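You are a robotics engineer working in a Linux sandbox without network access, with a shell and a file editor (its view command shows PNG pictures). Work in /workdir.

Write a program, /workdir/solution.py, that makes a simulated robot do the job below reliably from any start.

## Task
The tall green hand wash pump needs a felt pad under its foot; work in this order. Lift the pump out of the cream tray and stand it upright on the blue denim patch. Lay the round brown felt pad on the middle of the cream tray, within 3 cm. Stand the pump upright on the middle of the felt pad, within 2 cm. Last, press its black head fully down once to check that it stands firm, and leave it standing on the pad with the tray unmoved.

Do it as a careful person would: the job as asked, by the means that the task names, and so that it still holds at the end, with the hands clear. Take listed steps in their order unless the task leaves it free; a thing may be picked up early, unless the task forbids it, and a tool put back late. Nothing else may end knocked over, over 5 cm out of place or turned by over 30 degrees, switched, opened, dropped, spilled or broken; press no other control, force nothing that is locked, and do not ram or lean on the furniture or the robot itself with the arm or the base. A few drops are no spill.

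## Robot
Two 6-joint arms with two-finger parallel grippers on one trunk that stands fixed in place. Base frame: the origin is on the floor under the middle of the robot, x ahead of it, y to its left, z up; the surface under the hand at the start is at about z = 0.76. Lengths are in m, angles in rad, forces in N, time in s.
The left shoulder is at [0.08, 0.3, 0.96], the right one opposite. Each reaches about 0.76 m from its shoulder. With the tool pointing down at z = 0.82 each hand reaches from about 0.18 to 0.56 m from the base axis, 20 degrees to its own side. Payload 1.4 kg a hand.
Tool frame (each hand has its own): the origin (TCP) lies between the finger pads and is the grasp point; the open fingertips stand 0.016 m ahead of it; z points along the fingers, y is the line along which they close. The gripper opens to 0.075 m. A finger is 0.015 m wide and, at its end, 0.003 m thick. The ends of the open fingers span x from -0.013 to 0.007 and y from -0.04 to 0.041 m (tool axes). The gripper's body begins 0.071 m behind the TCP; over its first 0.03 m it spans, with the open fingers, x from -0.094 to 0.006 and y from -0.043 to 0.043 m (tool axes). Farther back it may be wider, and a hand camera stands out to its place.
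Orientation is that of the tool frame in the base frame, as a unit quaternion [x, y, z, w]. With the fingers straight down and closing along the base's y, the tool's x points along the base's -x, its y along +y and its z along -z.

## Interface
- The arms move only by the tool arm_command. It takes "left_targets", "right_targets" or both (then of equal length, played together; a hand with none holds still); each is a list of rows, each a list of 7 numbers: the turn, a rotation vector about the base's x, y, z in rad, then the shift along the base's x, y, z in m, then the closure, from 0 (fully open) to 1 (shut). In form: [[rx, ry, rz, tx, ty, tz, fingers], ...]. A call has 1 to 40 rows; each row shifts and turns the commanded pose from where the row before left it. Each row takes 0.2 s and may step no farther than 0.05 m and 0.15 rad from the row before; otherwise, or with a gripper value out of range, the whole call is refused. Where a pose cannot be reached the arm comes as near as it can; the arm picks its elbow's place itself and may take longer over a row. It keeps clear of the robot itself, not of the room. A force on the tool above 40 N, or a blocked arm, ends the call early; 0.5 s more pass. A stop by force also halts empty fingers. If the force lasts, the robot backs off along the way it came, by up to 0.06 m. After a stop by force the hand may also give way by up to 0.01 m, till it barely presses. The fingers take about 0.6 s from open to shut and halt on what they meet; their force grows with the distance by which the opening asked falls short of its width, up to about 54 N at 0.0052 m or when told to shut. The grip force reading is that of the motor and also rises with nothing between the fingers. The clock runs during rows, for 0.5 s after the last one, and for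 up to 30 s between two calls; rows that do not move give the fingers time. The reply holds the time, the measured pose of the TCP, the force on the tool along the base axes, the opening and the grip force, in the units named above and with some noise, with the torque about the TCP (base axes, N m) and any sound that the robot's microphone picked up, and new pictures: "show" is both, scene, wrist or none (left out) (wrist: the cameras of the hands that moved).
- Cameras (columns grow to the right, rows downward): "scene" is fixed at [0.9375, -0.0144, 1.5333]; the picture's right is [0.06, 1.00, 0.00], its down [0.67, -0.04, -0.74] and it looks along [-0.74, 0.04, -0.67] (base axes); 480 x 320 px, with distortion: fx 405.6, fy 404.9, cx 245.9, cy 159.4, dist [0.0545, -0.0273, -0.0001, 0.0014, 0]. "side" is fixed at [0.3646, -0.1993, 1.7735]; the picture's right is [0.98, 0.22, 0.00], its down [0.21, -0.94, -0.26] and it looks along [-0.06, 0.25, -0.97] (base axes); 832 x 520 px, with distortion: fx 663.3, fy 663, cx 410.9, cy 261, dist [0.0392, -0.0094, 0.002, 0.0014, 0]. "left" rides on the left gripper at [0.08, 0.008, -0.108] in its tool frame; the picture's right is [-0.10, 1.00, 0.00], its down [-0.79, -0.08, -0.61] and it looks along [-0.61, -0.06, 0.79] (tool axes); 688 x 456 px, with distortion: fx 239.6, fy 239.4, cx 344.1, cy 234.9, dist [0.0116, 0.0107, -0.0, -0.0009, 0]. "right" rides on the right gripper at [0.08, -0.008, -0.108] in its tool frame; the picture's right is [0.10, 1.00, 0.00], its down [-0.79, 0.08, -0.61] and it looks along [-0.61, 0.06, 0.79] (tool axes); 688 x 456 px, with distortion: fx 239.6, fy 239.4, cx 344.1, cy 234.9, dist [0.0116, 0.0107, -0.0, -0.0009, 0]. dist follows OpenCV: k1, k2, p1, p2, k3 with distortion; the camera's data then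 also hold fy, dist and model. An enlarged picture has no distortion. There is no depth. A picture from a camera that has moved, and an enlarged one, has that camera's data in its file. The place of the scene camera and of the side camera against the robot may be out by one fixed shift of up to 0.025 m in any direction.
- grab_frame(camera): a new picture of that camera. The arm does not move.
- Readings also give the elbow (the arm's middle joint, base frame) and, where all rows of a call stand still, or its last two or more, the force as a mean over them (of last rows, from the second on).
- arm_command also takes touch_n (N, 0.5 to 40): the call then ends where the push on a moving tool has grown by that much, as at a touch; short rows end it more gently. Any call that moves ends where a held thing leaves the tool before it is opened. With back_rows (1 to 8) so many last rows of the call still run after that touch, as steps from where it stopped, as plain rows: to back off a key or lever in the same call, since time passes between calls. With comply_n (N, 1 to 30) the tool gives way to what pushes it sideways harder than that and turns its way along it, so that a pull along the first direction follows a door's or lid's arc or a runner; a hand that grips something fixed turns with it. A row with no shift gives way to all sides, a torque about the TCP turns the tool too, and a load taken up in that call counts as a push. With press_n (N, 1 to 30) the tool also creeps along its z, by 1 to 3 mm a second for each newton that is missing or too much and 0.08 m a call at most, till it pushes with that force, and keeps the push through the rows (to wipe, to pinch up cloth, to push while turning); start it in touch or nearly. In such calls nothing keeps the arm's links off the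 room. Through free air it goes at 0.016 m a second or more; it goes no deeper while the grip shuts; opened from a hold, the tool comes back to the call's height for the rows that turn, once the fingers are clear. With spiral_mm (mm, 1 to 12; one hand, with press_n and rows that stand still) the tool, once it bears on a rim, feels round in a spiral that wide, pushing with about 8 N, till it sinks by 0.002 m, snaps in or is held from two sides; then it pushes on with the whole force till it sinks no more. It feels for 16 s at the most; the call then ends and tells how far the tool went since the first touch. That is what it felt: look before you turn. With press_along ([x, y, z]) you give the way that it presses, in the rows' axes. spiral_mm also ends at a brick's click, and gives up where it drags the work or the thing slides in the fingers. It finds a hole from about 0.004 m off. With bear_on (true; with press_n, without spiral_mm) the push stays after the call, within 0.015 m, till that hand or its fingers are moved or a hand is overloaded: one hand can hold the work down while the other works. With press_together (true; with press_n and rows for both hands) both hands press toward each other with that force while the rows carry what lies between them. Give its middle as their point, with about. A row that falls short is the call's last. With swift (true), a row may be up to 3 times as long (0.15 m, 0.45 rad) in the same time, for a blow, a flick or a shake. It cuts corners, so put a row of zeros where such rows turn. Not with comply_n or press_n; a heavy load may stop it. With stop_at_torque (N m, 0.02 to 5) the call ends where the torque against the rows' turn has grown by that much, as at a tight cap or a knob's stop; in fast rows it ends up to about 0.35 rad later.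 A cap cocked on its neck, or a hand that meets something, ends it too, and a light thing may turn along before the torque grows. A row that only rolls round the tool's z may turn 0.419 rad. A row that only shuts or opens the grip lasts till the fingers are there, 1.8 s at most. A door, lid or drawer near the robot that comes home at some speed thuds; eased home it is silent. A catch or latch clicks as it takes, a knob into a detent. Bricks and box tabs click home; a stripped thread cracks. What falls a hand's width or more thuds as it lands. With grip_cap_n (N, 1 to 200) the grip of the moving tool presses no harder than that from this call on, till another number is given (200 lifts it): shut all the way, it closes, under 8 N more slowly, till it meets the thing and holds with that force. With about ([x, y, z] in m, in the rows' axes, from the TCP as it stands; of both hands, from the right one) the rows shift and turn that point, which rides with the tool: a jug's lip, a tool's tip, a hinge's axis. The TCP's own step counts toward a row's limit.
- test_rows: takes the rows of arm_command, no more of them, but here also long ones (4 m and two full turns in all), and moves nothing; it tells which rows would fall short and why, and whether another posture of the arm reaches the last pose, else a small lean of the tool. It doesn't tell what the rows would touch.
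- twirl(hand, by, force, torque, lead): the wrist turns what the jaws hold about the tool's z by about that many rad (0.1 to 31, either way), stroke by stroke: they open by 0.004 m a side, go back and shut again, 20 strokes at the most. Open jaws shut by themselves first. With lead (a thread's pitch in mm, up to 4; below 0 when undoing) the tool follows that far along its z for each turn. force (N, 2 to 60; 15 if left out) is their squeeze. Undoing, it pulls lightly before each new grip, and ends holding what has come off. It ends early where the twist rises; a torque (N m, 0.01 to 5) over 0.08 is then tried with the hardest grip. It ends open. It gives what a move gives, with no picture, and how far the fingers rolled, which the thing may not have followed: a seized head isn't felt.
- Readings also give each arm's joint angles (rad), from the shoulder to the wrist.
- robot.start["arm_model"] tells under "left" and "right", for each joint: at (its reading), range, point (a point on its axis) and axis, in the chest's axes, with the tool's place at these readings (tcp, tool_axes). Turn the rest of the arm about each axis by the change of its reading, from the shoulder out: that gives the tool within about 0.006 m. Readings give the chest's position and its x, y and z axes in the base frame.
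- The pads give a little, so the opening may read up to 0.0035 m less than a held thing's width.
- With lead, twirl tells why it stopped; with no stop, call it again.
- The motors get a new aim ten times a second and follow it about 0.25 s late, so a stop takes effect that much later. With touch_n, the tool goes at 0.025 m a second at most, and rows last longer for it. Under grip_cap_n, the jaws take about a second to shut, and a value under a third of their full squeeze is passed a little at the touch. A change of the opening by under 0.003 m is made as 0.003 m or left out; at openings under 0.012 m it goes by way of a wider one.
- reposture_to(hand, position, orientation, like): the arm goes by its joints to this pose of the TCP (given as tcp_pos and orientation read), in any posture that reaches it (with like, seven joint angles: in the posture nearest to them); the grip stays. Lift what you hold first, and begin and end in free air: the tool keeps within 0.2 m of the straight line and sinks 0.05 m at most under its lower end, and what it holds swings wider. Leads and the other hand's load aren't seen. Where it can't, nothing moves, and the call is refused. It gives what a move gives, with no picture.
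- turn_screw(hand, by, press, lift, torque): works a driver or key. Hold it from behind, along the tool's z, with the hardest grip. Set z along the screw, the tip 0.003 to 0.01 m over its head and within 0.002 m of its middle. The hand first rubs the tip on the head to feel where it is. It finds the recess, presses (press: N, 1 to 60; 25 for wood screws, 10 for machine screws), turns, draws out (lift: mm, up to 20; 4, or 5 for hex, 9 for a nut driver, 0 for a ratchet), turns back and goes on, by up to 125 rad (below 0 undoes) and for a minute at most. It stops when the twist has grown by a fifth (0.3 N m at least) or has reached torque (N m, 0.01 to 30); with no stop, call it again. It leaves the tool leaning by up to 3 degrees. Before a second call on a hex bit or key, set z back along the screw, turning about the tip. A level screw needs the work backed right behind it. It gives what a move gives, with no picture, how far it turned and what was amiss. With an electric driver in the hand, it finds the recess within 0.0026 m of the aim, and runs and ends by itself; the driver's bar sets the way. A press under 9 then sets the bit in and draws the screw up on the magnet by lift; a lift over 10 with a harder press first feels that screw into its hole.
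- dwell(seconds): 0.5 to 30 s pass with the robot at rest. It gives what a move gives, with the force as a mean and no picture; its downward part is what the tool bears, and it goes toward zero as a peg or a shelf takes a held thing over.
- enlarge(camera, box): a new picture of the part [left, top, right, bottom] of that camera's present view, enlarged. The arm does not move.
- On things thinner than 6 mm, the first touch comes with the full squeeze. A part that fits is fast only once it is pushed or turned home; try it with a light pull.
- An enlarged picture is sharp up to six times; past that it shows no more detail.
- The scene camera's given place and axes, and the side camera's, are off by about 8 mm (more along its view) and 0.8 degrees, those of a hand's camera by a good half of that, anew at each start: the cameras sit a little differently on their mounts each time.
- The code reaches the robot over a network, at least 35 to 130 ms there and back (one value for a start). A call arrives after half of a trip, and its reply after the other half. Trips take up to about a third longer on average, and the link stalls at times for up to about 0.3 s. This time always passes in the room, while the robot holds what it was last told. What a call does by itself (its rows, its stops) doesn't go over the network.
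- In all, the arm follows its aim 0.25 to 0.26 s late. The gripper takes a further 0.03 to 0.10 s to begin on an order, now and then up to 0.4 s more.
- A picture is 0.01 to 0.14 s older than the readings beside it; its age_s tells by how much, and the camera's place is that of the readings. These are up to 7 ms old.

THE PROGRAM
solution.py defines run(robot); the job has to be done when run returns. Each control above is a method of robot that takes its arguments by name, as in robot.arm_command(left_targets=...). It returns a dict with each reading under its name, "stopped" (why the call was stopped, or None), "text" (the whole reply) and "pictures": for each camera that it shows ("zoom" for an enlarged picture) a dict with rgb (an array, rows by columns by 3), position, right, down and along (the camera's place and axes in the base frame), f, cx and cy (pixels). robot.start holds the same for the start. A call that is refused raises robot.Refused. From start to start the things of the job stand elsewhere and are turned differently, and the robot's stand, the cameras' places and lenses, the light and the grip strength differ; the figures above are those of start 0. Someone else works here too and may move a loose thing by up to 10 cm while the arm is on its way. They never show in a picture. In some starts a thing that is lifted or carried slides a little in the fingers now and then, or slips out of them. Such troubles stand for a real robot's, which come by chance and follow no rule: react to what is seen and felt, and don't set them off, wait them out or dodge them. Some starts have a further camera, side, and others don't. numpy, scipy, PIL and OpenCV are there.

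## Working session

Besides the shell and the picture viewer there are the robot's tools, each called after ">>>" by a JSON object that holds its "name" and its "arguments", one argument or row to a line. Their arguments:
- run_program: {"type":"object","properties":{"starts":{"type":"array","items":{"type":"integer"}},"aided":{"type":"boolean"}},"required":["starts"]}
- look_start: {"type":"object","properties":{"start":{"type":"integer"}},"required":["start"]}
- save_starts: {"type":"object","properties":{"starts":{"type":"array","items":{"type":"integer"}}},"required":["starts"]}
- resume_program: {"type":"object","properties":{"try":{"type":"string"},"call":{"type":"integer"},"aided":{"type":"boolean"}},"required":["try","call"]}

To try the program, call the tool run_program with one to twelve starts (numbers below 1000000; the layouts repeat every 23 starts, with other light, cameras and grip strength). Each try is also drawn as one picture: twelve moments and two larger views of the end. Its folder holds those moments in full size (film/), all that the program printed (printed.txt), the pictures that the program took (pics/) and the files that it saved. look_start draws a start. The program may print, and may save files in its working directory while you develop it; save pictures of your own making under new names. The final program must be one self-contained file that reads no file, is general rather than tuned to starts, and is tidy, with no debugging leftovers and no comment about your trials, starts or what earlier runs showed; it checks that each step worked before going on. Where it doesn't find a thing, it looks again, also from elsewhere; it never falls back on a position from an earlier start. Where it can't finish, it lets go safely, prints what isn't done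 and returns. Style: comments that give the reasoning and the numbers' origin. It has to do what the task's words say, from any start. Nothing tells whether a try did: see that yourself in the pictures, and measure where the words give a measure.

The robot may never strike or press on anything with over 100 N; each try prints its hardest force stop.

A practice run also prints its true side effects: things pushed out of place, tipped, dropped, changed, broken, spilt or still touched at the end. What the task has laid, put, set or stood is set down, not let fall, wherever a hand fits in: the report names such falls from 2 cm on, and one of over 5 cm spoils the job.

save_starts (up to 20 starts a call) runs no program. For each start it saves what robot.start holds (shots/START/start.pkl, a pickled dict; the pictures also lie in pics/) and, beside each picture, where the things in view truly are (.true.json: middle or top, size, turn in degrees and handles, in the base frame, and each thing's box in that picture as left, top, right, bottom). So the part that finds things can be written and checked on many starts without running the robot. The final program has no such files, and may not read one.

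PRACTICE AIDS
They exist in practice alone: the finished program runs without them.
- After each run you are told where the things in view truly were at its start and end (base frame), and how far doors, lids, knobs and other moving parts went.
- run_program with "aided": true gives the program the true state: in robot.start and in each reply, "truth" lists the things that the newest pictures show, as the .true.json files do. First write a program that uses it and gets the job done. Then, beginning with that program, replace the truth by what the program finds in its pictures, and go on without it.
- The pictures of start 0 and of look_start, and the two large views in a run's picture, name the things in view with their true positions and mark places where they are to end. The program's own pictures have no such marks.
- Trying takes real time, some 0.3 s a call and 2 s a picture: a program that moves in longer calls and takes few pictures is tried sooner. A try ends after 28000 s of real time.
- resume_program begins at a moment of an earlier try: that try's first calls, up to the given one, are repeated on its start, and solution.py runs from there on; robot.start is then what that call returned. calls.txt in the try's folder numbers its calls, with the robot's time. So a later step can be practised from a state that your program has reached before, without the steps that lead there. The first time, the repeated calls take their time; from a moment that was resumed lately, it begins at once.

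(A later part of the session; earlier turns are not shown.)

```bash
cd /workdir && ls && wc -l src/*.py && cat build.sh && cat src/a_core.py
```

```text
build.sh
dev
pics
runs
shots
solution.py
src
src_v1
src_v2
src_v3
src_v4
src_v5
start0
  118 src/a_core.py
  185 src/b_arm.py
  385 src/c_vision.py
  523 src/d_job.py
 1211 total
#!/bin/bash
cd /workdir
python3 - "$@" <<'P'
import sys
parts=[open(f'src/{f}.py').read().rstrip('\n') for f in ('a_core','b_arm','c_vision','d_job')]
s='\n\n\n'.join(parts)+'\n'
if 'final' not in sys.argv: s+=open('dev/hook.py').read()
open('solution.py','w').write(s);compile(s,'solution.py','exec');print(s.count('\n'),'lines')
P
"""Put the felt pad under the hand wash pump, then try the pump on it.

The right hand moves the pump; the left hand lays the pad and presses the head.

The arms read some degrees off and the fixed cameras up to 0.025 m, while the
pump has to stand within about a centimetre of the pad's middle.  So the work
is steered by the hands' own cameras.  Outlines of the things are fitted to
each picture, which gives their places and, since they rest level on the table,
the errors of the arm's joints as well.  The arms are also soft and their force
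reading is mostly friction, so a touch is told from the tool's not following,
and forces are set by leading the joints by load over stiffness.

Lengths are in m, angles in rad, forces in N; the things' sizes are measured ones.
"""

import copy

import cv2
import numpy as np
from scipy.linalg import block_diag
from scipy.spatial.transform import Rotation

UP = np.array([0.0, 0.0, 1.0])
TABLE = 0.76
WORK_AREA = np.array([0.29, -0.42]), np.array([0.70, 0.48])     # the part of the table that the hands reach
OVERHEAD = TABLE + 0.225     # a TCP this high has fingers and camera above the standing pump


class Setback(Exception):
    """A step has gone wrong; with the hands free again it can be tried anew."""


class Undone(Setback):
    """What the step before achieved no longer holds, so the job goes back to that one."""


# Colour cues: weights on log(R, G, B), only ever compared across an edge, which
# cancels exposure and colour cast.  Then the step that counts as a full edge
# (about half of what the thing shows against wood) and how much the edge counts.
GREEN = np.array([-1.0, 1.5, -0.5, 0.15, 1.0])
PALE = np.array([-1.0, 0.0, 1.0, 0.10, 1.0])
CREAM = np.array([-0.4, 0.0, 1.0, 0.10, 1.0])
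BRIGHT = np.array([0.33, 0.33, 0.33, 0.12, 1.0])
ABOVE_BLACK = np.array([0.33, 0.33, 0.33, 0.6, 1.0])    # green against the collar steps by 0.6 or more
DARK = np.array([-0.33, -0.33, -0.33, 0.25, 1.0])
FAINT = np.array([1, 1, 1, 1, 0.3])     # factor for an edge that doesn't show from everywhere


def unit(v):
    return v / (np.linalg.norm(v, axis=-1, keepdims=True) + 1e-12)


def turn(rotvec):
    return cv2.Rodrigues(np.asarray(rotvec, float))[0]


def turn_between(start, end):
    return Rotation.from_matrix(end @ start.T).as_rotvec()


def heading(angle):
    """Level unit vector(s) at this angle from the base's x."""
    return np.stack([np.cos(angle), np.sin(angle), np.zeros_like(angle)], -1)


def tool_axes(yaw, lean):
    """Fingers down, then leant toward the heading yaw; the jaws stay level."""
    return turn([0, 0, yaw]) @ turn([0, np.pi - lean, 0])


class Chain:
    """An arm's kinematics, from the model that the robot gives at the start."""

    JOINTS = [0, 1, 3, 4, 5, 6]     # of the seven readings, the third never moves

    def __init__(self, start, side):
        model, chest = start["arm_model"][side], np.array(start["chest position"])
        self.at = np.array(model["at"])[self.JOINTS]
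        self.points = np.array(model["point"])[self.JOINTS] + chest
        self.axes = unit(np.array(model["axis"])[self.JOINTS])
        self.limits = np.array(model["range"])[self.JOINTS]
        self.tcp = np.array(model["tcp"]) + chest
        self.tool = Rotation.from_matrix(np.array(model["tool_axes"]).T).as_matrix()

    def forward(self, joints):
        """TCP, tool axes and the Jacobian (shift rows, then turn rows)."""
        frame, origin, axes, points = np.eye(3), np.zeros(3), [], []
        for axis, point, angle in zip(self.axes, self.points, joints - self.at):
            axes.append(frame @ axis)
            points.append(frame @ point + origin)
            frame = frame @ turn(axis * angle)
            origin = points[-1] - frame @ point
        tcp = frame @ self.tcp + origin
        jacobian = np.vstack([np.cross(axes, tcp - np.array(points)).T, np.array(axes).T])
        return tcp, frame @ self.tool, jacobian

    def inverse(self, pos, axes, joints):
        """Joint angles near the given ones that reach the pose."""
        for _ in range(40):
            tcp, tool, jacobian = self.forward(joints)
            miss = np.r_[pos - tcp, turn_between(tool, axes)]
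            if np.abs(miss).max() < 1e-6:
                break
            step = np.linalg.solve(jacobian.T @ jacobian + 1e-5 * np.eye(6), jacobian.T @ miss)
            joints = joints + step * min(1.0, 0.3 / np.abs(step).max())
        return joints

    def spare(self, joints):
        """How far (rad) the arm is from its nearest joint limit or an end of the elbow's use."""
        straight, folded = 0.6, 2.9     # past these the arm is at full stretch or meets itself
        return min((joints - self.limits[:, 0]).min(), (self.limits[:, 1] - joints).min(),
                   joints[2] - straight, folded - joints[2])

    def shifted(self, joints, pos, axes, change):
        """Where a pose reached at these joint angles goes when they change."""
        pos0, axes0, _ = self.forward(joints)
        pos1, axes1, _ = self.forward(joints + change)
        return pos + pos1 - pos0, axes1 @ axes0.T @ axes
```

```bash
cd /workdir && cat src/d_job.py | head -420
```

```text
# Spots at which each camera looks in turn while searching; together they cover the work area.
LOOKOUTS = {"left": np.array([[0.48, 0.05, TABLE], [0.48, 0.28, TABLE], [0.45, -0.15, TABLE]]),
            "right": np.array([[0.48, 0.02, TABLE], [0.48, -0.22, TABLE], [0.45, 0.15, TABLE]])}
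TIP = np.array([0.003, 0.0, 0.016])         # the fingers' leading corner, in the tool's axes
HOLD_HEIGHT = 0.105                         # high on the bottle's straight part, so that it hangs
PUMP_WEIGHT = 2.7                           # N, from the arm's sag with the pump in hand
CARRY_HEIGHT = TABLE + Tray.RIM + 0.018     # the foot just clears the rim, so a slip ends low
STROKE = 0.013                              # the head's travel: the bare stem's length
STROKE_FORCE = 12.5                         # N that its spring takes at the bottom, by the arm's bending
STEEP = np.radians(8)                       # at this lean the fingers fit between a tray wall and the pad's middle
CRAMPED = Pad.RADIUS + 0.013                # nearer to a wall than this, the pad leaves no room for a finger
SETBACKS = 12                               # so many may happen before the job is given up


def apart(a, b):
    """Level distance."""
    return np.linalg.norm((a - b)[:2])


class Job:
    """The steps of the job, and what is known of the things meanwhile."""

    def __init__(self, robot):
        self.left, self.right = Arm(robot, "left"), Arm(robot, "right")
        for arm in (self.left, self.right):
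            arm.mount_error = mount_error(View(arm, robot.start["pictures"][arm.side]))
        # Until a thing has been seen, its place only says where to look first.
        middle, side = LOOKOUTS["left"][:2]
        self.pump, self.tray, self.pad = Pump(middle + Tray.FLOOR * UP), Tray(middle), Pad(side)
        self.denim = None
        self.between = np.zeros(3)      # a place as the left arm has it, less as the right arm has it
        self.at_tray = {}               # for each arm, the view that calibrated it at the tray
        self.held = None                # while the pump is held: its foot and axes in the tool's axes
        self.lean = None                # the right hand's lean for this hold
        self.collar = None              # where the collar shows while the pump hasn't slid
        self.stood_at = None            # the pump on the pad, as the waiting right camera has it
        self.pressed = False

    # ---- Seeing

    def look(self, arm, *things, anywhere=False):
        """Take a picture and find the things afresh; the view if all of them show, else None."""
        view, found = arm.view(), []
        for thing in things:
            # Someone may have moved it by 0.1 m.
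            area = WORK_AREA if anywhere else (thing.pos[:2] - 0.12, thing.pos[:2] + 0.12)
            if locate(view, thing, *area, found):
                found.append(thing)
        if found:
            arm.adopt(view)
        return view if len(found) == len(things) else None

    def watch(self, arm, point, back=0.2, lean=np.radians(35)):
        """Hold the camera so that it sees a point aslant: outlines seen from above are ambiguous."""
        yaw = arm.bearing(point)
        for distance in back + np.array([0, -0.04, 0.04, -0.08, 0.08, 0.12, 0.16]):
            pos = np.r_[(point - distance * heading(yaw))[:2], OVERHEAD - 0.015]
            axes = tool_axes(yaw, lean)
            if arm.spare(pos, axes) > 0.05:
                break
        if np.linalg.norm(pos - arm.pos) > 0.02:
            arm.travel(pos, axes, self.pump.pos)

    def watch_tray(self):
        """Bring the left camera back to its view of the tray: the same posture has the same errors."""
        self.left.adopt(self.at_tray["left"])
        self.watch(self.left, self.tray.pos)

    def look_around(self, arm, *things):
        """Look from where the hand is, then from other places, until all the things show."""
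        view = self.look(arm, *things)
        for spot in (things[0].pos, *LOOKOUTS[arm.side]):
            if view:
                break
            self.watch(arm, spot, 0.17)
            view = self.look(arm, *things, anywhere=True)
        return view

    def find(self, arm, *things):
        view = self.look_around(arm, *things)
        if not view:
            names = (type(thing).__name__.lower() for thing in things)
            raise Setback("can't see the " + " and the ".join(names))
        return view

    def find_patch(self):
        """Have the left camera find the denim patch, from far enough back to leave the right hand room."""
        beside = self.tray.pos + [0, -0.3, 0]
        for spot, back in ((self.denim, 0.36), (self.denim, 0.3), (self.tray.pos, 0.24), (beside, 0.36)):
            if spot is not None:
                self.watch(self.left, spot, back)
                denim = find_denim(self.left.view())
                if denim is not None:
                    self.denim = denim
                    return
        raise Setback("can't see the denim patch")

    def survey(self):
        """Find the things, and relate the two arms by way of the tray."""
        self.watch(self.left, LOOKOUTS["left"][0], 0.23)
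        self.look(self.left, self.pump, self.tray, self.pad, anywhere=True)
        self.watch(self.left, self.tray.pos)
        self.at_tray["left"] = self.find(self.left, self.pump, self.tray)
        self.denim = find_denim(self.at_tray["left"])
        if self.denim is None:
            self.find_patch()
        tray = copy.copy(self.tray)
        self.watch(self.right, self.pump.pos, 0.16)
        self.find(self.right, self.pump, tray)
        self.between = (self.tray.pos - tray.pos) * [1, 1, 0]

    # ---- Moving the pump (right hand)

    def facing(self, point, back, lean):
        """The right hand's pose this far short of a point; drawn back, it may lean less to stay in reach."""
        yaw = self.right.bearing(point)
        for less in np.radians([0, 10, 20, 30] if back else [0]):
            pose = point - back * heading(yaw), tool_axes(yaw, lean - less)
            if self.right.spare(*pose) > 0:
                break
        return pose

    def grasp_pump(self, goal):
        """Take the bottle from the side, looking again at each stage of the approach."""
        arm = self.right
        self.find(arm, self.pump)
        # About 60 degrees keeps the gripper's body off the head and its camera off the table.
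        self.lean = max(np.radians([60, 70, 50]), key=lambda lean: min(0.1, *(
            arm.spare(*self.facing(place + HOLD_HEIGHT * UP, 0, lean)) for place in (self.pump.pos, goal))))
        for back, rise in ((0.11, 0.03), (0.055, 0.0), (0.0, 0.0)):
            aimed = self.pump.pos
            pose = self.facing(aimed + (HOLD_HEIGHT + rise) * UP, back, self.lean)
            if rise:
                arm.travel(*pose, aimed)
            else:
                arm.go(*pose, 0.003 + back / 20)
            view = self.look(arm, self.pump)
            if not view or apart(self.pump.pos, aimed) > 0.008 + back / 5:
                raise Setback("the pump isn't where it was")
        arm.go(*self.facing(self.pump.pos + HOLD_HEIGHT * UP, 0, self.lean), 0.003)
        arm.shut(40)    # many times the pump's weight, so that it doesn't swing in the fingers
        tcp, tool = arm.pose
        self.held, self.collar = ((self.pump.pos - tcp) @ tool, tool.T), None
        self.see_in_hand()
        if self.tray.inside(self.pump.pos + self.between) > 0:
            # The pump comes back to this spot, so this is the place to relate the two arms exactly.
            self.spy()
            self.at_tray["right"] = view

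    def holds_pump(self):
        return self.held is not None and abs(self.right.width - 2 * Pump.RADIUS) < 0.005

    def held_pump(self):
        tcp, tool = self.right.pose
        return Pump(tcp + tool @ self.held[0], tool @ self.held[1])

    def see_in_hand(self):
        """Check the hold, and follow the pump if it has slid down in the fingers."""
        if not self.holds_pump():
            raise Setback("the pump isn't in the fingers")
        shift = self.held_pump().collar_shift(self.right.view())
        if shift is not None:
            self.collar = shift if self.collar is None else max(self.collar, shift)     # it can't slide up
            foot, axes = self.held
            self.held = foot + (shift - self.collar) * axes[:, 2], axes

    def spy(self):
        """Where the left camera sees the foot of the held pump, while that stands on something.

        The holding hand's camera sees neither the foot nor what is under it.
        """
        felt = self.held_pump().pos
        self.watch_tray()
        pump = HeldPump(np.r_[(felt + self.between)[:2], self.pump.pos[2]], slack=HeldPump.STANDING)
        if not locate(self.left.view(), pump, pump.pos[:2] - 0.04, pump.pos[:2] + 0.04, calibrate=False):
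            raise Setback("the left camera can't see the held pump")
        self.between = (pump.pos - felt) * [1, 1, 0]
        return pump.pos

    def holding_pose(self, foot):
        """The right hand's pose that has the held pump upright with its foot here."""
        axes = tool_axes(self.right.bearing(foot), self.lean)
        axes = turn(np.cross(axes @ self.held[1][:, 2], UP)) @ axes
        return foot - axes @ self.held[0], axes

    def carry(self, place=None):
        """Bring the pump at carrying height over a place that the left camera has seen, or just lift it."""
        foot = self.held_pump().pos if place is None else place - self.between
        self.right.go(*self.holding_pose(np.r_[foot[:2], CARRY_HEIGHT]), 0.004, 0.015, PUMP_WEIGHT)
        self.see_in_hand()

    def set_down(self, place):
        """Lower the pump onto a place that the left camera has seen, until that bears its weight."""
        arm, foot = self.right, place - self.between
        arm.go(*self.holding_pose(foot + 0.018 * UP), 0.003, 0.012)
        self.see_in_hand()
        if not arm.touch_down(*self.holding_pose(foot), PUMP_WEIGHT, 0.03):
            raise Setback("the pump met nothing to stand on")
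        self.pump = Pump(np.r_[self.held_pump().pos[:2], foot[2]])

    def let_go(self):
        """Open in stages, so that the bent wrist can't flick the pump as it springs back; then withdraw."""
        arm = self.right
        self.held = None
        for gap in (0.004, 0.004, 0.009):
            arm.open_to(2 * Pump.RADIUS + gap)
        arm.open_to(Arm.WIDEST)
        pos = arm.pos
        arm.go(*self.facing(pos + 0.005 * UP, 0.055, self.lean), 0.01, 0.015)
        arm.go(*self.facing(pos + 0.03 * UP, 0.11, self.lean))

    def pump_to_denim(self):
        self.grasp_pump(self.denim)
        self.carry()
        for _ in range(3):      # follow the patch if it has been moved meanwhile
            aimed = self.denim
            self.carry(aimed)
            self.find_patch()
            if apart(self.denim, aimed) < 0.015:
                break
        self.set_down(self.denim)
        self.let_go()
        # Denim has to show all round the near half of the foot, which the pump itself doesn't hide.
        view = self.find(self.right, self.pump)
        ring = self.pump.pos + 0.032 * heading(self.right.bearing(self.pump.pos) + np.linspace(1.4, 4.9, 16))
        if view.denim_at(ring).sum() < 0.7 * view.shows(view.project(ring)).sum():
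            raise Setback("the pump isn't on the denim patch")

    def pump_to_pad(self):
        """The pad is narrower than the foot: the pump stands level only within 0.014 m of its middle."""
        arm = self.right
        self.grasp_pump(self.tray.pos)
        for allowed in (0.004, 0.005, 0.007, 0.008):
            self.carry()
            if "right" in self.at_tray:
                arm.adopt(self.at_tray["right"])
            # Look at the pad at the last moment, with the pump waiting beside it and not hiding it.
            self.carry(self.tray.pos + self.tray.axes @ [0, -0.06, 0])
            if not self.pad_near_middle(0.022):
                raise Undone("the pad has left the middle of the tray")
            top = np.r_[self.pad.pos[:2], TABLE + Tray.FLOOR + Pad.HEIGHT]
            self.carry(top)
            self.set_down(top)
            if apart(self.spy(), top) < allowed:
                break
            arm.lift_off(0.008, PUMP_WEIGHT)
        else:
            raise Setback("the pump keeps missing the middle of the pad")
        self.let_go()
        view, pump, pad = self.left.view(), Pump(top), copy.copy(self.pad)
        if not locate(view, pump, top[:2] - 0.05, top[:2] + 0.05, calibrate=False):
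            raise Setback("the pump isn't standing upright on the pad")
        # The foot has to hide the pad, and to leave room for the 0.004 that pressing may shift it.
        if apart(pump.pos, top) > 0.009 or locate(view, pad, top[:2] - 0.12, top[:2] + 0.12, calibrate=False):
            raise Setback("the pump isn't on the middle of the pad")
        self.watch(arm, self.pump.pos)
        self.find(arm, self.pump)
        self.stood_at, self.pump = self.pump.pos, pump

    def pump_has_stayed(self):
        """The right camera doesn't move once the pump is on the pad, so it shows even a small shift."""
        pump = Pump(self.stood_at)
        return self.look(self.right, pump) and apart(pump.pos, self.stood_at) < 0.007

    # ---- Laying the pad (left hand)

    def tip_pose(self, place, lean, twist=0.0):
        """The left hand's pose with its fingertips at a place, headed twist off the arm's own way."""
        axes = tool_axes(self.left.bearing(place) + twist, lean)
        return place - axes @ TIP, axes

    def tray_leans(self):
        """The leans with which the left hand reaches the tray's middle.

        Some lean lets the camera see the fingers' goal; past 45 degrees it would meet the table.
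        """
        leans, above = np.radians([25, 35, 45]), self.tray.pos + 0.06 * UP
        return [lean for lean in leans if self.left.spare(*self.tip_pose(above, lean)) > 0.1] or leans[-1:]

    def find_pad(self):
        arm = self.left
        self.watch(arm, self.pad.pos, 0.12)
        view = self.look_around(arm, self.pad, self.tray)
        if not view:    # only a steep look shows a pad that lies close behind a wall of the tray
            self.watch(arm, self.tray.pos, 0.02, STEEP)
            view = self.find(arm, self.pad, self.tray)
        self.pad.pos[2] = TABLE + Tray.FLOOR * (self.tray.inside(self.pad.pos) > 0)
        return view

    def roomiest(self, view, place):
        """The lean and twist with which the left hand, as wide as it is, has most room at the pad."""
        arm, in_tray, choices = self.left, self.tray.inside(place) > 0, []
        others = clutter(view, place, 0.16)
        others = others[(self.tray.inside(others) < -0.04) & (np.linalg.norm(others - place, axis=1) > 0.025)]
        for lean in (STEEP, *self.tray_leans()) if in_tray else self.tray_leans():
            for twist in np.radians(np.arange(-100, 101, 20)):
                pos, axes = self.tip_pose(place, lean, twist)
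                if min(arm.spare(pos, axes), arm.spare(pos + 0.07 * UP, axes)) < 0.05:
                    continue
                skin = pos + Fingers.skin(arm.width) @ axes.T
                height = skin[:, 2] - TABLE
                # Below the rim, all of the hand has to stay on the pad's side of the wall.
                across = self.tray.inside(skin) * (1 if in_tray else -1)
                room = np.hypot(np.maximum(across, 0), np.maximum(height - Tray.RIM, 0)).min()
                if len(others):     # their height doesn't show, so take 0.06 m for it
                    across = np.linalg.norm((skin[:, None] - others)[..., :2], axis=-1).min(1)
                    room = min(room, np.hypot(across, np.maximum(height - 0.06, 0)).min())
                # 0.018 m of room is ample; given that, take the plainest pose, untwisted and leaning 0.4 rad.
                if room > 0:
                    choices.append((min(room, 0.018) - 0.003 * abs(twist) - 0.01 * abs(lean - 0.4), lean, twist))
        if not choices:
            raise Setback("the fingers can't get at the pad")
        return max(choices)[1:]

    def reach_pad(self, view, offset, force):
        """Rest the fingertips at this offset from the pad, looking on the way; returns lean and twist."""
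        arm = self.left
        lean, twist = self.roomiest(view, self.pad.pos + offset)
        may_hide = self.tray.inside(self.pad.pos) > -CRAMPED    # behind a wall; the earlier look then has to do
        for rise in (0.07, 0.018):
            aimed = self.pad.pos
            arm.travel(*self.tip_pose(aimed + offset + rise * UP, lean, twist), self.pump.pos, 0.002 + rise / 25)
            if not (self.look(arm, self.pad) or may_hide) or apart(self.pad.pos, aimed) > 0.004 + rise / 5:
                raise Setback("the pad isn't where it was")
        # The pad is thinner than the arm is exact, so the fingers feel their way down.
        if not arm.touch_down(*self.tip_pose(self.pad.pos + offset, lean, twist), force):
            raise Setback("the fingers didn't reach the pad")
        return lean, twist

    def draw_pad_clear(self, view):
        """Slide the pad away from a wall of the tray under the shut fingertips, which grip it better than the table."""
        arm, pad = self.left, self.pad.pos
        away = unit(np.abs(self.tray.inside(pad + 0.01 * np.eye(3))) - np.abs(self.tray.inside(pad - 0.01 * np.eye(3))))
        arm.shut(10)
        self.reach_pad(view, 0.005 * away + Pad.HEIGHT * UP, 2.0)
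        pos, axes = arm.pose
        arm.move(pos + 0.035 * away, axes, 0.008)
        arm.lift_off(0.003)
        arm.go(arm.pos + 0.05 * UP, axes, 0.01, 0.015)
        arm.open_to(Arm.WIDEST)

    def holds_pad(self):
        # The opening reads about 0.002 m less than what is held.
        return self.left.closure == 1 and abs(self.left.width - 2 * Pad.RADIUS + 0.002) < 0.005

    def pad_near_middle(self, within):
        self.watch_tray()
        view = self.look_around(self.left, self.pad, self.tray)
        if not view or apart(self.pad.pos, self.tray.pos) > within:
            return False
        self.at_tray["left"] = view
        return True

    def leave_pad(self, pos, axes, below=0.015):
        """Set the pad down; open just off the surface, as fingers that bear on the tray would drag it."""
        arm = self.left
        arm.touch_down(pos, axes, 1.0, below)
        arm.lift_off(0.0025)
        arm.open_to(2 * Pad.RADIUS + 0.008)
        arm.go(arm.pos + 0.05 * UP, arm.pose[1], 0.01, 0.015)
        arm.open_to(Arm.WIDEST)

    def carry_pad(self, place, lean, twist=0.0, height=Tray.RIM + 0.013):
        if not self.holds_pad():
            raise Setback("the pad isn't in the fingers")
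        self.left.go(*self.tip_pose(np.r_[place[:2], TABLE + height], lean, twist), 0.0035, 0.02)

    def pick_pad(self):
        """Pinch the pad by its edge and lift it over the rim's height; returns the hand's lean."""
        arm, view = self.left, self.find_pad()
        if abs(self.tray.inside(self.pad.pos)) < CRAMPED:
            self.draw_pad_clear(view)
            view = self.find_pad()
        arm.open_to(2 * Pad.RADIUS + 0.016)
        lean, twist = self.reach_pad(view, 0, 1.5)
        arm.lift_off(0.0003, steps=2)   # more would wind the arm up till it jumps above the pad
        arm.shut(10)    # gently, as felt squashes
        self.carry_pad(self.pad.pos, lean, twist)
        return lean

    def lay_pad(self):
        lean = self.pick_pad()
        for _ in range(3):      # follow the tray if it has been moved meanwhile
            aimed, lean = self.tray.pos, max(lean, min(self.tray_leans()))
            self.carry_pad(aimed, lean)
            # From so close only a part of the tray shows: enough to tell a move, but not the exact place.
            tray = copy.copy(self.tray)
            if not locate(self.left.view(), tray, aimed[:2] - 0.12, aimed[:2] + 0.12) or apart(tray.pos, aimed) > 0.025:
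                self.watch_tray()
                self.find(self.left, self.tray)
            if apart(self.tray.pos, aimed) < 0.025:
                break
        self.pad = Pad(np.r_[self.tray.pos[:2], TABLE + Tray.FLOOR])
        self.carry_pad(self.pad.pos, lean)
        self.carry_pad(self.pad.pos, lean, height=Tray.FLOOR + 0.016)
        self.leave_pad(*self.tip_pose(self.pad.pos, lean))
        if not self.pad_near_middle(0.018):     # 0.03 is allowed; the rest is for the camera's error
            raise Setback("the pad isn't on the middle of the tray")

    # ---- Pressing the head (left hand)

    def tip_depth(self, pump):
        """How far the left fingertips are below the top of the unpressed head, as their camera sees it.

        The pump is followed from picture to picture, with a short reach, so
        that the dark gap under the pressed head can't pass for its neck.
        """
        view = self.left.view()
        fit(view, [pump], reaches=(7, 5, 3, 2, 2))
        return Pump.TOP - (view.tcp + view.tool @ TIP - pump.pos) @ pump.axes[:, 2]

    def touch_head(self):
        """Rest the shut fingers on the middle of the head; returns the TCP's place there."""
        arm = self.left
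        for lean in np.radians([35, 40, 45, 50, 60]):   # the steeper the hand, the stiffer it presses
            if arm.spare(*self.tip_pose(self.pump.pos + (Pump.TOP + 0.03) * UP, lean)) > 0.15:
                break
        arm.shut(30)
        for back, rise in ((0.06, 0.03), (0.0, 0.016), (0.0, 0.008)):
            if not self.pump_has_stayed():
```

```bash
cd /workdir && cat src/d_job.py | sed -n 410,530p; cat src/b_arm.py
```

```text
        return Pump.TOP - (view.tcp + view.tool @ TIP - pump.pos) @ pump.axes[:, 2]

    def touch_head(self):
        """Rest the shut fingers on the middle of the head; returns the TCP's place there."""
        arm = self.left
        for lean in np.radians([35, 40, 45, 50, 60]):   # the steeper the hand, the stiffer it presses
            if arm.spare(*self.tip_pose(self.pump.pos + (Pump.TOP + 0.03) * UP, lean)) > 0.15:
                break
        arm.shut(30)
        for back, rise in ((0.06, 0.03), (0.0, 0.016), (0.0, 0.008)):
            if not self.pump_has_stayed():
                raise Undone("the pump has left the pad")
            aimed = self.pump.pos
            above = aimed + (Pump.TOP + rise) * UP - back * heading(arm.bearing(aimed))
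            arm.go(*self.tip_pose(above, lean), 0.003 + back / 20, 0.02)
            if not self.look(arm, self.pump) or apart(self.pump.pos, aimed) > 0.012:
                raise Setback("the pump isn't where it was")
        for rise in (0.004, 0.0):
            pos, axes = self.tip_pose(self.pump.pos + (Pump.TOP + rise) * UP, lean)
            arm.move(pos, axes, 0.01)
        return pos

    def press_head(self):
        """One stroke, by load instead of by distance, with the fingertips kept over the pump's axis.

        Under the force that the stroke takes, the arm bends by several
        centimetres, much of it sideways, which would tip the pump off the pad.
        """
        arm, touch = self.left, self.touch_head()
        pump = Pump(self.pump.pos, slack=(0.004, 0.004, 0.004, 0.02, 0.02, 0.02))
        depths, sink, bottomed = [], 0.001, False
        for load in np.linspace(0, min(arm.hardest_push(), 17), 13)[1:]:
            before, axes = arm.pose
            arm.move(np.r_[touch[:2], before[2] - sink], axes, 0.01, -load)
            sink = np.clip(before[2] - arm.pos[2], 0.0005, 0.003)
            depths.append(self.tip_depth(pump))
            self.pressed = self.pressed or depths[-1] > STROKE / 3
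            # Fully down: past the spring's force, about a stroke deep, and no deeper for the last 3 N.
            bottomed = load > STROKE_FORCE and depths[-1] > STROKE - 0.003 and depths[-1] - depths[-3] < 0.001
            if bottomed or depths[-1] > 2 * STROKE:     # as deep as that, the fingers have slid off
                break
        for _ in range(15):
            load = max(load - 3, 0)
            arm.move(np.r_[touch[:2], arm.pos[2] + 0.0035], arm.pose[1], 0.012, -load)
            if load == 0 and arm.pos[2] > touch[2] + 0.007:
                break
        arm.go(touch + 0.025 * UP, arm.pose[1], 0.005, 0.012)
        self.watch_tray()
        if not bottomed and not STROKE - 0.0015 < depths[-1] < STROKE + 0.003:
            raise Setback("the head didn't go fully down")

    def check_end(self):
        if not self.pump_has_stayed():
            raise Setback("the pump didn't stay on the middle of the pad")
        before = self.tray.pos      # as seen before the pump came back
        self.find(self.left, self.pump, self.tray)
        if apart(self.tray.pos, before) > 0.015:    # the camera has it to about 0.008
            raise Setback("the tray has shifted")

    # ---- After a setback

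    def free_left(self):
        """Set down the pad if it is held, where it lay or was to lie, and lift the fingers clear."""
        arm = self.left
        if self.holds_pad():
            self.carry_pad(self.pad.pos, np.arccos(-arm.pose[1][2, 2]))
            self.leave_pad(*arm.pose, 0.06)
        pos, axes = arm.pose
        arm.go(pos + np.clip(OVERHEAD - pos[2], 0, 0.06) * UP, axes, 0.01, 0.025, load=0)
        arm.open_to(Arm.WIDEST)

    def free_right(self):
        """Stand the pump on the denim if it is held, and let go of whatever else the fingers have."""
        if self.holds_pump():
            self.carry()
            self.carry(self.denim)
            self.set_down(self.denim)
        elif self.held is not None:     # it has slipped out, and is to be looked for under the hand
            self.pump = Pump(np.r_[self.held_pump().pos[:2], self.pump.pos[2]])
        if self.right.closure > 0:
            self.let_go()

    def free_hands(self):
        for free in (self.free_left, self.free_right):
            for _ in range(3):
                try:
                    free()
                    break
                except Setback as setback:
                    print(f"While letting go: {setback}.")


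def run(robot):
    job = Job(robot)
    steps = [(job.survey, "find the things"),
             (job.pump_to_denim, "stand the pump on the denim patch"),
             (job.lay_pad, "lay the pad on the middle of the tray"),
             (job.pump_to_pad, "stand the pump on the middle of the pad"),
             (job.press_head, "press the pump's head fully down"),
             (job.check_end, "leave the pump on the pad with the tray unmoved")]
    done = setbacks = 0
    while done < len(steps):
        try:
            steps[done][0]()
            done += 1
        except Setback as setback:
            print(f"Setback: {setback}.")
            job.free_hands()
            done -= isinstance(setback, Undone)
            setbacks += 1
            if job.pressed or setbacks > SETBACKS:      # the head is pressed only once
                print("Not done:", "; ".join(what for _, what in steps[done:]) + ".")
                return
    print("Finished.")
class Arm:
    """One arm: what it reads, how that differs from the truth, and how to place it exactly."""

    WIDEST = 0.075
    # Motor torque (N m) per radian that a joint lags its command, from the force and joint readings.
    STIFFNESS = np.array([80, 80, 80, 10, 10, 10])
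    # Friction holds each joint at least this far (rad) behind its command.
    PLAY = np.array([0.003, 0.007, 0.007, 0.006, 0.004, 0.004])
    # The tool truly lies 2 to 6 degrees from its reading, mostly owing to the wrist joints.
    UNCALIBRATED = np.diag(np.radians([1, 1, 1, 3, 3, 3]) ** 2)

    def __init__(self, robot, side):
        self.robot, self.side, self.chain = robot, side, Chain(robot.start, side)
        self.closure = 0.0
        self.load = 0.0                     # upward force (N) that the tool is told to exert
        self.play = np.zeros(6)             # +1 or -1: the way each joint last moved
        self.mount_error = np.zeros(3)      # true less given place of the camera, in the tool's axes
        self.take_readings(robot.start)
        self.offset = np.zeros(6)           # true less read joint angles
        self.doubt, self.calibrated_at = self.UNCALIBRATED, self.joints

    def take_readings(self, reply):
        self.joints = np.array(reply[self.side + "_joint angles"])[Chain.JOINTS]
        self.read = (np.array(reply[self.side + "_tcp_pos"]),
                     Rotation.from_quat(reply[self.side + "_orientation"]).as_matrix())
        self.width = reply[self.side + "_width"]

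    @property
    def pose(self):
        return self.chain.shifted(self.joints, *self.read, self.offset)

    @property
    def pos(self):
        return self.pose[0]

    def doubt_at(self, joints):
        """Covariance of the offsets; they drift by about half a degree per radian of travel."""
        travel = min(np.abs(joints - self.calibrated_at).max(), 1.0)
        return self.doubt + np.eye(6) * (0.001 ** 2 + (0.01 * travel) ** 2)

    def adopt(self, view):
        self.offset, self.doubt, self.calibrated_at = view.offset, view.doubt, view.joints

    def view(self):
        return View(self, self.robot.grab_frame(camera=self.side)["pictures"][self.side])

    def bearing(self, point):
        """Heading from the shoulder to a point: along it the arm reaches farthest."""
        x, y, _ = point - self.chain.points[0]
        return np.arctan2(y, x)

    def spare(self, pos, axes):
        """Room (rad) that the joints have left at a pose; negative if it is out of reach."""
        joints = self.chain.inverse(pos, axes, self.joints + self.offset)
        reached = np.linalg.norm(self.chain.forward(joints)[0] - pos) < 0.001
        return self.chain.spare(joints - self.offset) if reached else -1.0

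    def send(self, steps, **options):
        """Play rows; False if they fell short of a pose that is out of reach."""
        rows = [[*map(float, step), float(self.closure)] for step in steps]
        try:
            reply = self.robot.arm_command(**{self.side + "_targets": rows}, **options)
        except self.robot.Refused as refusal:
            raise Setback(f"the {self.side} arm refused a move: {refusal}") from refusal
        self.take_readings(reply)
        if reply["stopped"]:
            self.load = 0.0     # a stop sets the command back to where the tool is
            raise Setback(f"the {self.side} arm was stopped: {reply['stopped']}")
        return not any("out of reach" in key for key in reply)

    def open_to(self, width):
        self.closure = 1 - width / self.WIDEST
        self.send(np.zeros((2, 6)))

    def shut(self, force):
        self.closure = 1.0
        self.send(np.zeros((4, 6)), grip_cap_n=force)

    def lead(self, joints):
        """How far (rad) the command has to be ahead of these joint angles to hold them."""
        return self.chain.forward(joints)[2][2] * self.load / self.STIFFNESS + self.PLAY * self.play

    def give(self):
        """Shift (m) and turn (rad) of the tool for each newton that pushes it up."""
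        jacobian = self.chain.forward(self.joints)[2]
        return jacobian @ (jacobian[2] / self.STIFFNESS)

    def hardest_push(self):
        """The most (N) that it can push down here: with the tool 0.4 rad off its command it counts as blocked."""
        return 0.36 / np.linalg.norm(self.give()[3:])

    def rows_to(self, pos, axes, pace, load):
        """Rows for one straight, eased move to a true pose, at most pace metres each.

        Rows shift the command, not the tool, so whatever else the command
        leads by is kept, and repeating a move removes what error is left.
        """
        true = self.joints + self.offset
        (now, now_axes), (model, model_axes, _) = self.pose, self.chain.forward(true)
        change = self.chain.inverse(pos + model - now, axes @ now_axes.T @ model_axes, true) - true
        start, start_axes = self.chain.shifted(self.joints, *self.read, self.lead(self.joints))
        # A joint that reverses must first cross its play.
        arriving = np.linalg.lstsq(self.chain.forward(true + change)[2],
                                   np.r_[pos - now, turn_between(now_axes, axes)], rcond=None)[0]
        self.play = np.where(np.abs(change) > 0.0015, np.sign(arriving), self.play)
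        self.load = load
        end, end_axes = self.chain.shifted(self.joints, *self.read, change + self.lead(self.joints + change))
        swing, shift = turn_between(start_axes, end_axes), end - start
        count = min(38, 1 + int(1.5 * max(np.linalg.norm(shift), np.linalg.norm(swing) / 3.5) / pace))
        time = np.linspace(0, 1, count + 1)
        shares = np.r_[np.diff(time * time * (3 - 2 * time)), 0]
        return np.outer(shares, np.r_[swing, shift])

    def move(self, pos, axes, pace=0.035, load=None):
        """One move; if it runs into something, the arm goes back to where it came from."""
        start, start_load = self.pose, self.load
        try:
            return self.send(self.rows_to(pos, axes, pace, start_load if load is None else load))
        except Setback as stop:
            if "held thing" not in str(stop):
                self.send(self.rows_to(*start, pace, start_load))
            raise

    def go(self, pos, axes, within=0.008, pace=0.035, load=None):
        """Move to a true pose and correct until the tool is within this distance of it."""
        start = self.pose
        for corrections in range(6):
            in_reach = self.move(pos, axes, pace, load)
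            now, now_axes = self.pose
            miss = np.linalg.norm(pos - now)
            if not in_reach or (miss < within and np.linalg.norm(turn_between(now_axes, axes)) < 0.01 + 3 * within):
                break
            if corrections and miss > 0.016:    # friction leaves 0.013 at the most
                self.move(*start, pace)
                raise Setback(f"something is in the {self.side} hand's way")

    def travel(self, pos, axes, pump, within=0.008):
        """Go to a pose, by way of overhead if the pump's place is near the straight way.

        Otherwise the hand stays low, clear of whatever overhangs the table.
        """
        now, now_axes = self.pose
        near = np.linalg.norm((np.linspace(now, pos, 10) - pump)[:, :2], axis=1).min() < 0.2
        if near and np.linalg.norm((pos - now)[:2]) > 0.04:
            if now[2] < OVERHEAD - 0.02:
                self.move(np.r_[now[:2], OVERHEAD], now_axes)
            if pos[2] < OVERHEAD - 0.02:
                self.move(np.r_[pos[:2], OVERHEAD], axes)
        self.go(pos, axes, within)

    def touch_down(self, pos, axes, force, below=0.015):
        """Sink onto what is at pos, or up to this far below it, and rest this force (N) on it.

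        False if nothing is there.  The force reading is mostly friction at
        these loads, so the touch shows as a step that the tool doesn't follow.
        From there on only the load is raised, as further steps would bend the
        wrist and shove the thing underneath.  A tool that sinks under the
        load was merely held up by friction.
        """
        step, load, push, sinking = 0.002, self.load, 0.0, True
        self.move(pos + 3 * step * UP, axes, 0.01)
        while sinking or push < force:
            height = self.pos[2]
            if height < pos[2] - below:
                self.load = load
                return False
            if sinking:
                if push == 0:
                    place, axes = self.pose
                push, self.load = 0.0, load
                self.move(np.r_[place[:2], height - step], axes)
            else:
                push = min(force, 2 * push + step / self.give()[2])
                self.move(*self.pose, load=load - push)
            sinking = height - self.pos[2] > step / 2
        return True

    def lift_off(self, height, load=0.0, steps=8):
        """Take the push off, then go straight up until the tool has truly risen by this much."""
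        goal = self.pos[2] + height
        self.move(*self.pose, load=load)
        for _ in range(steps):
            pos, axes = self.pose
            if pos[2] < goal:
                self.move(pos + max(goal - pos[2], 0.001) * UP, axes, 0.01)
```

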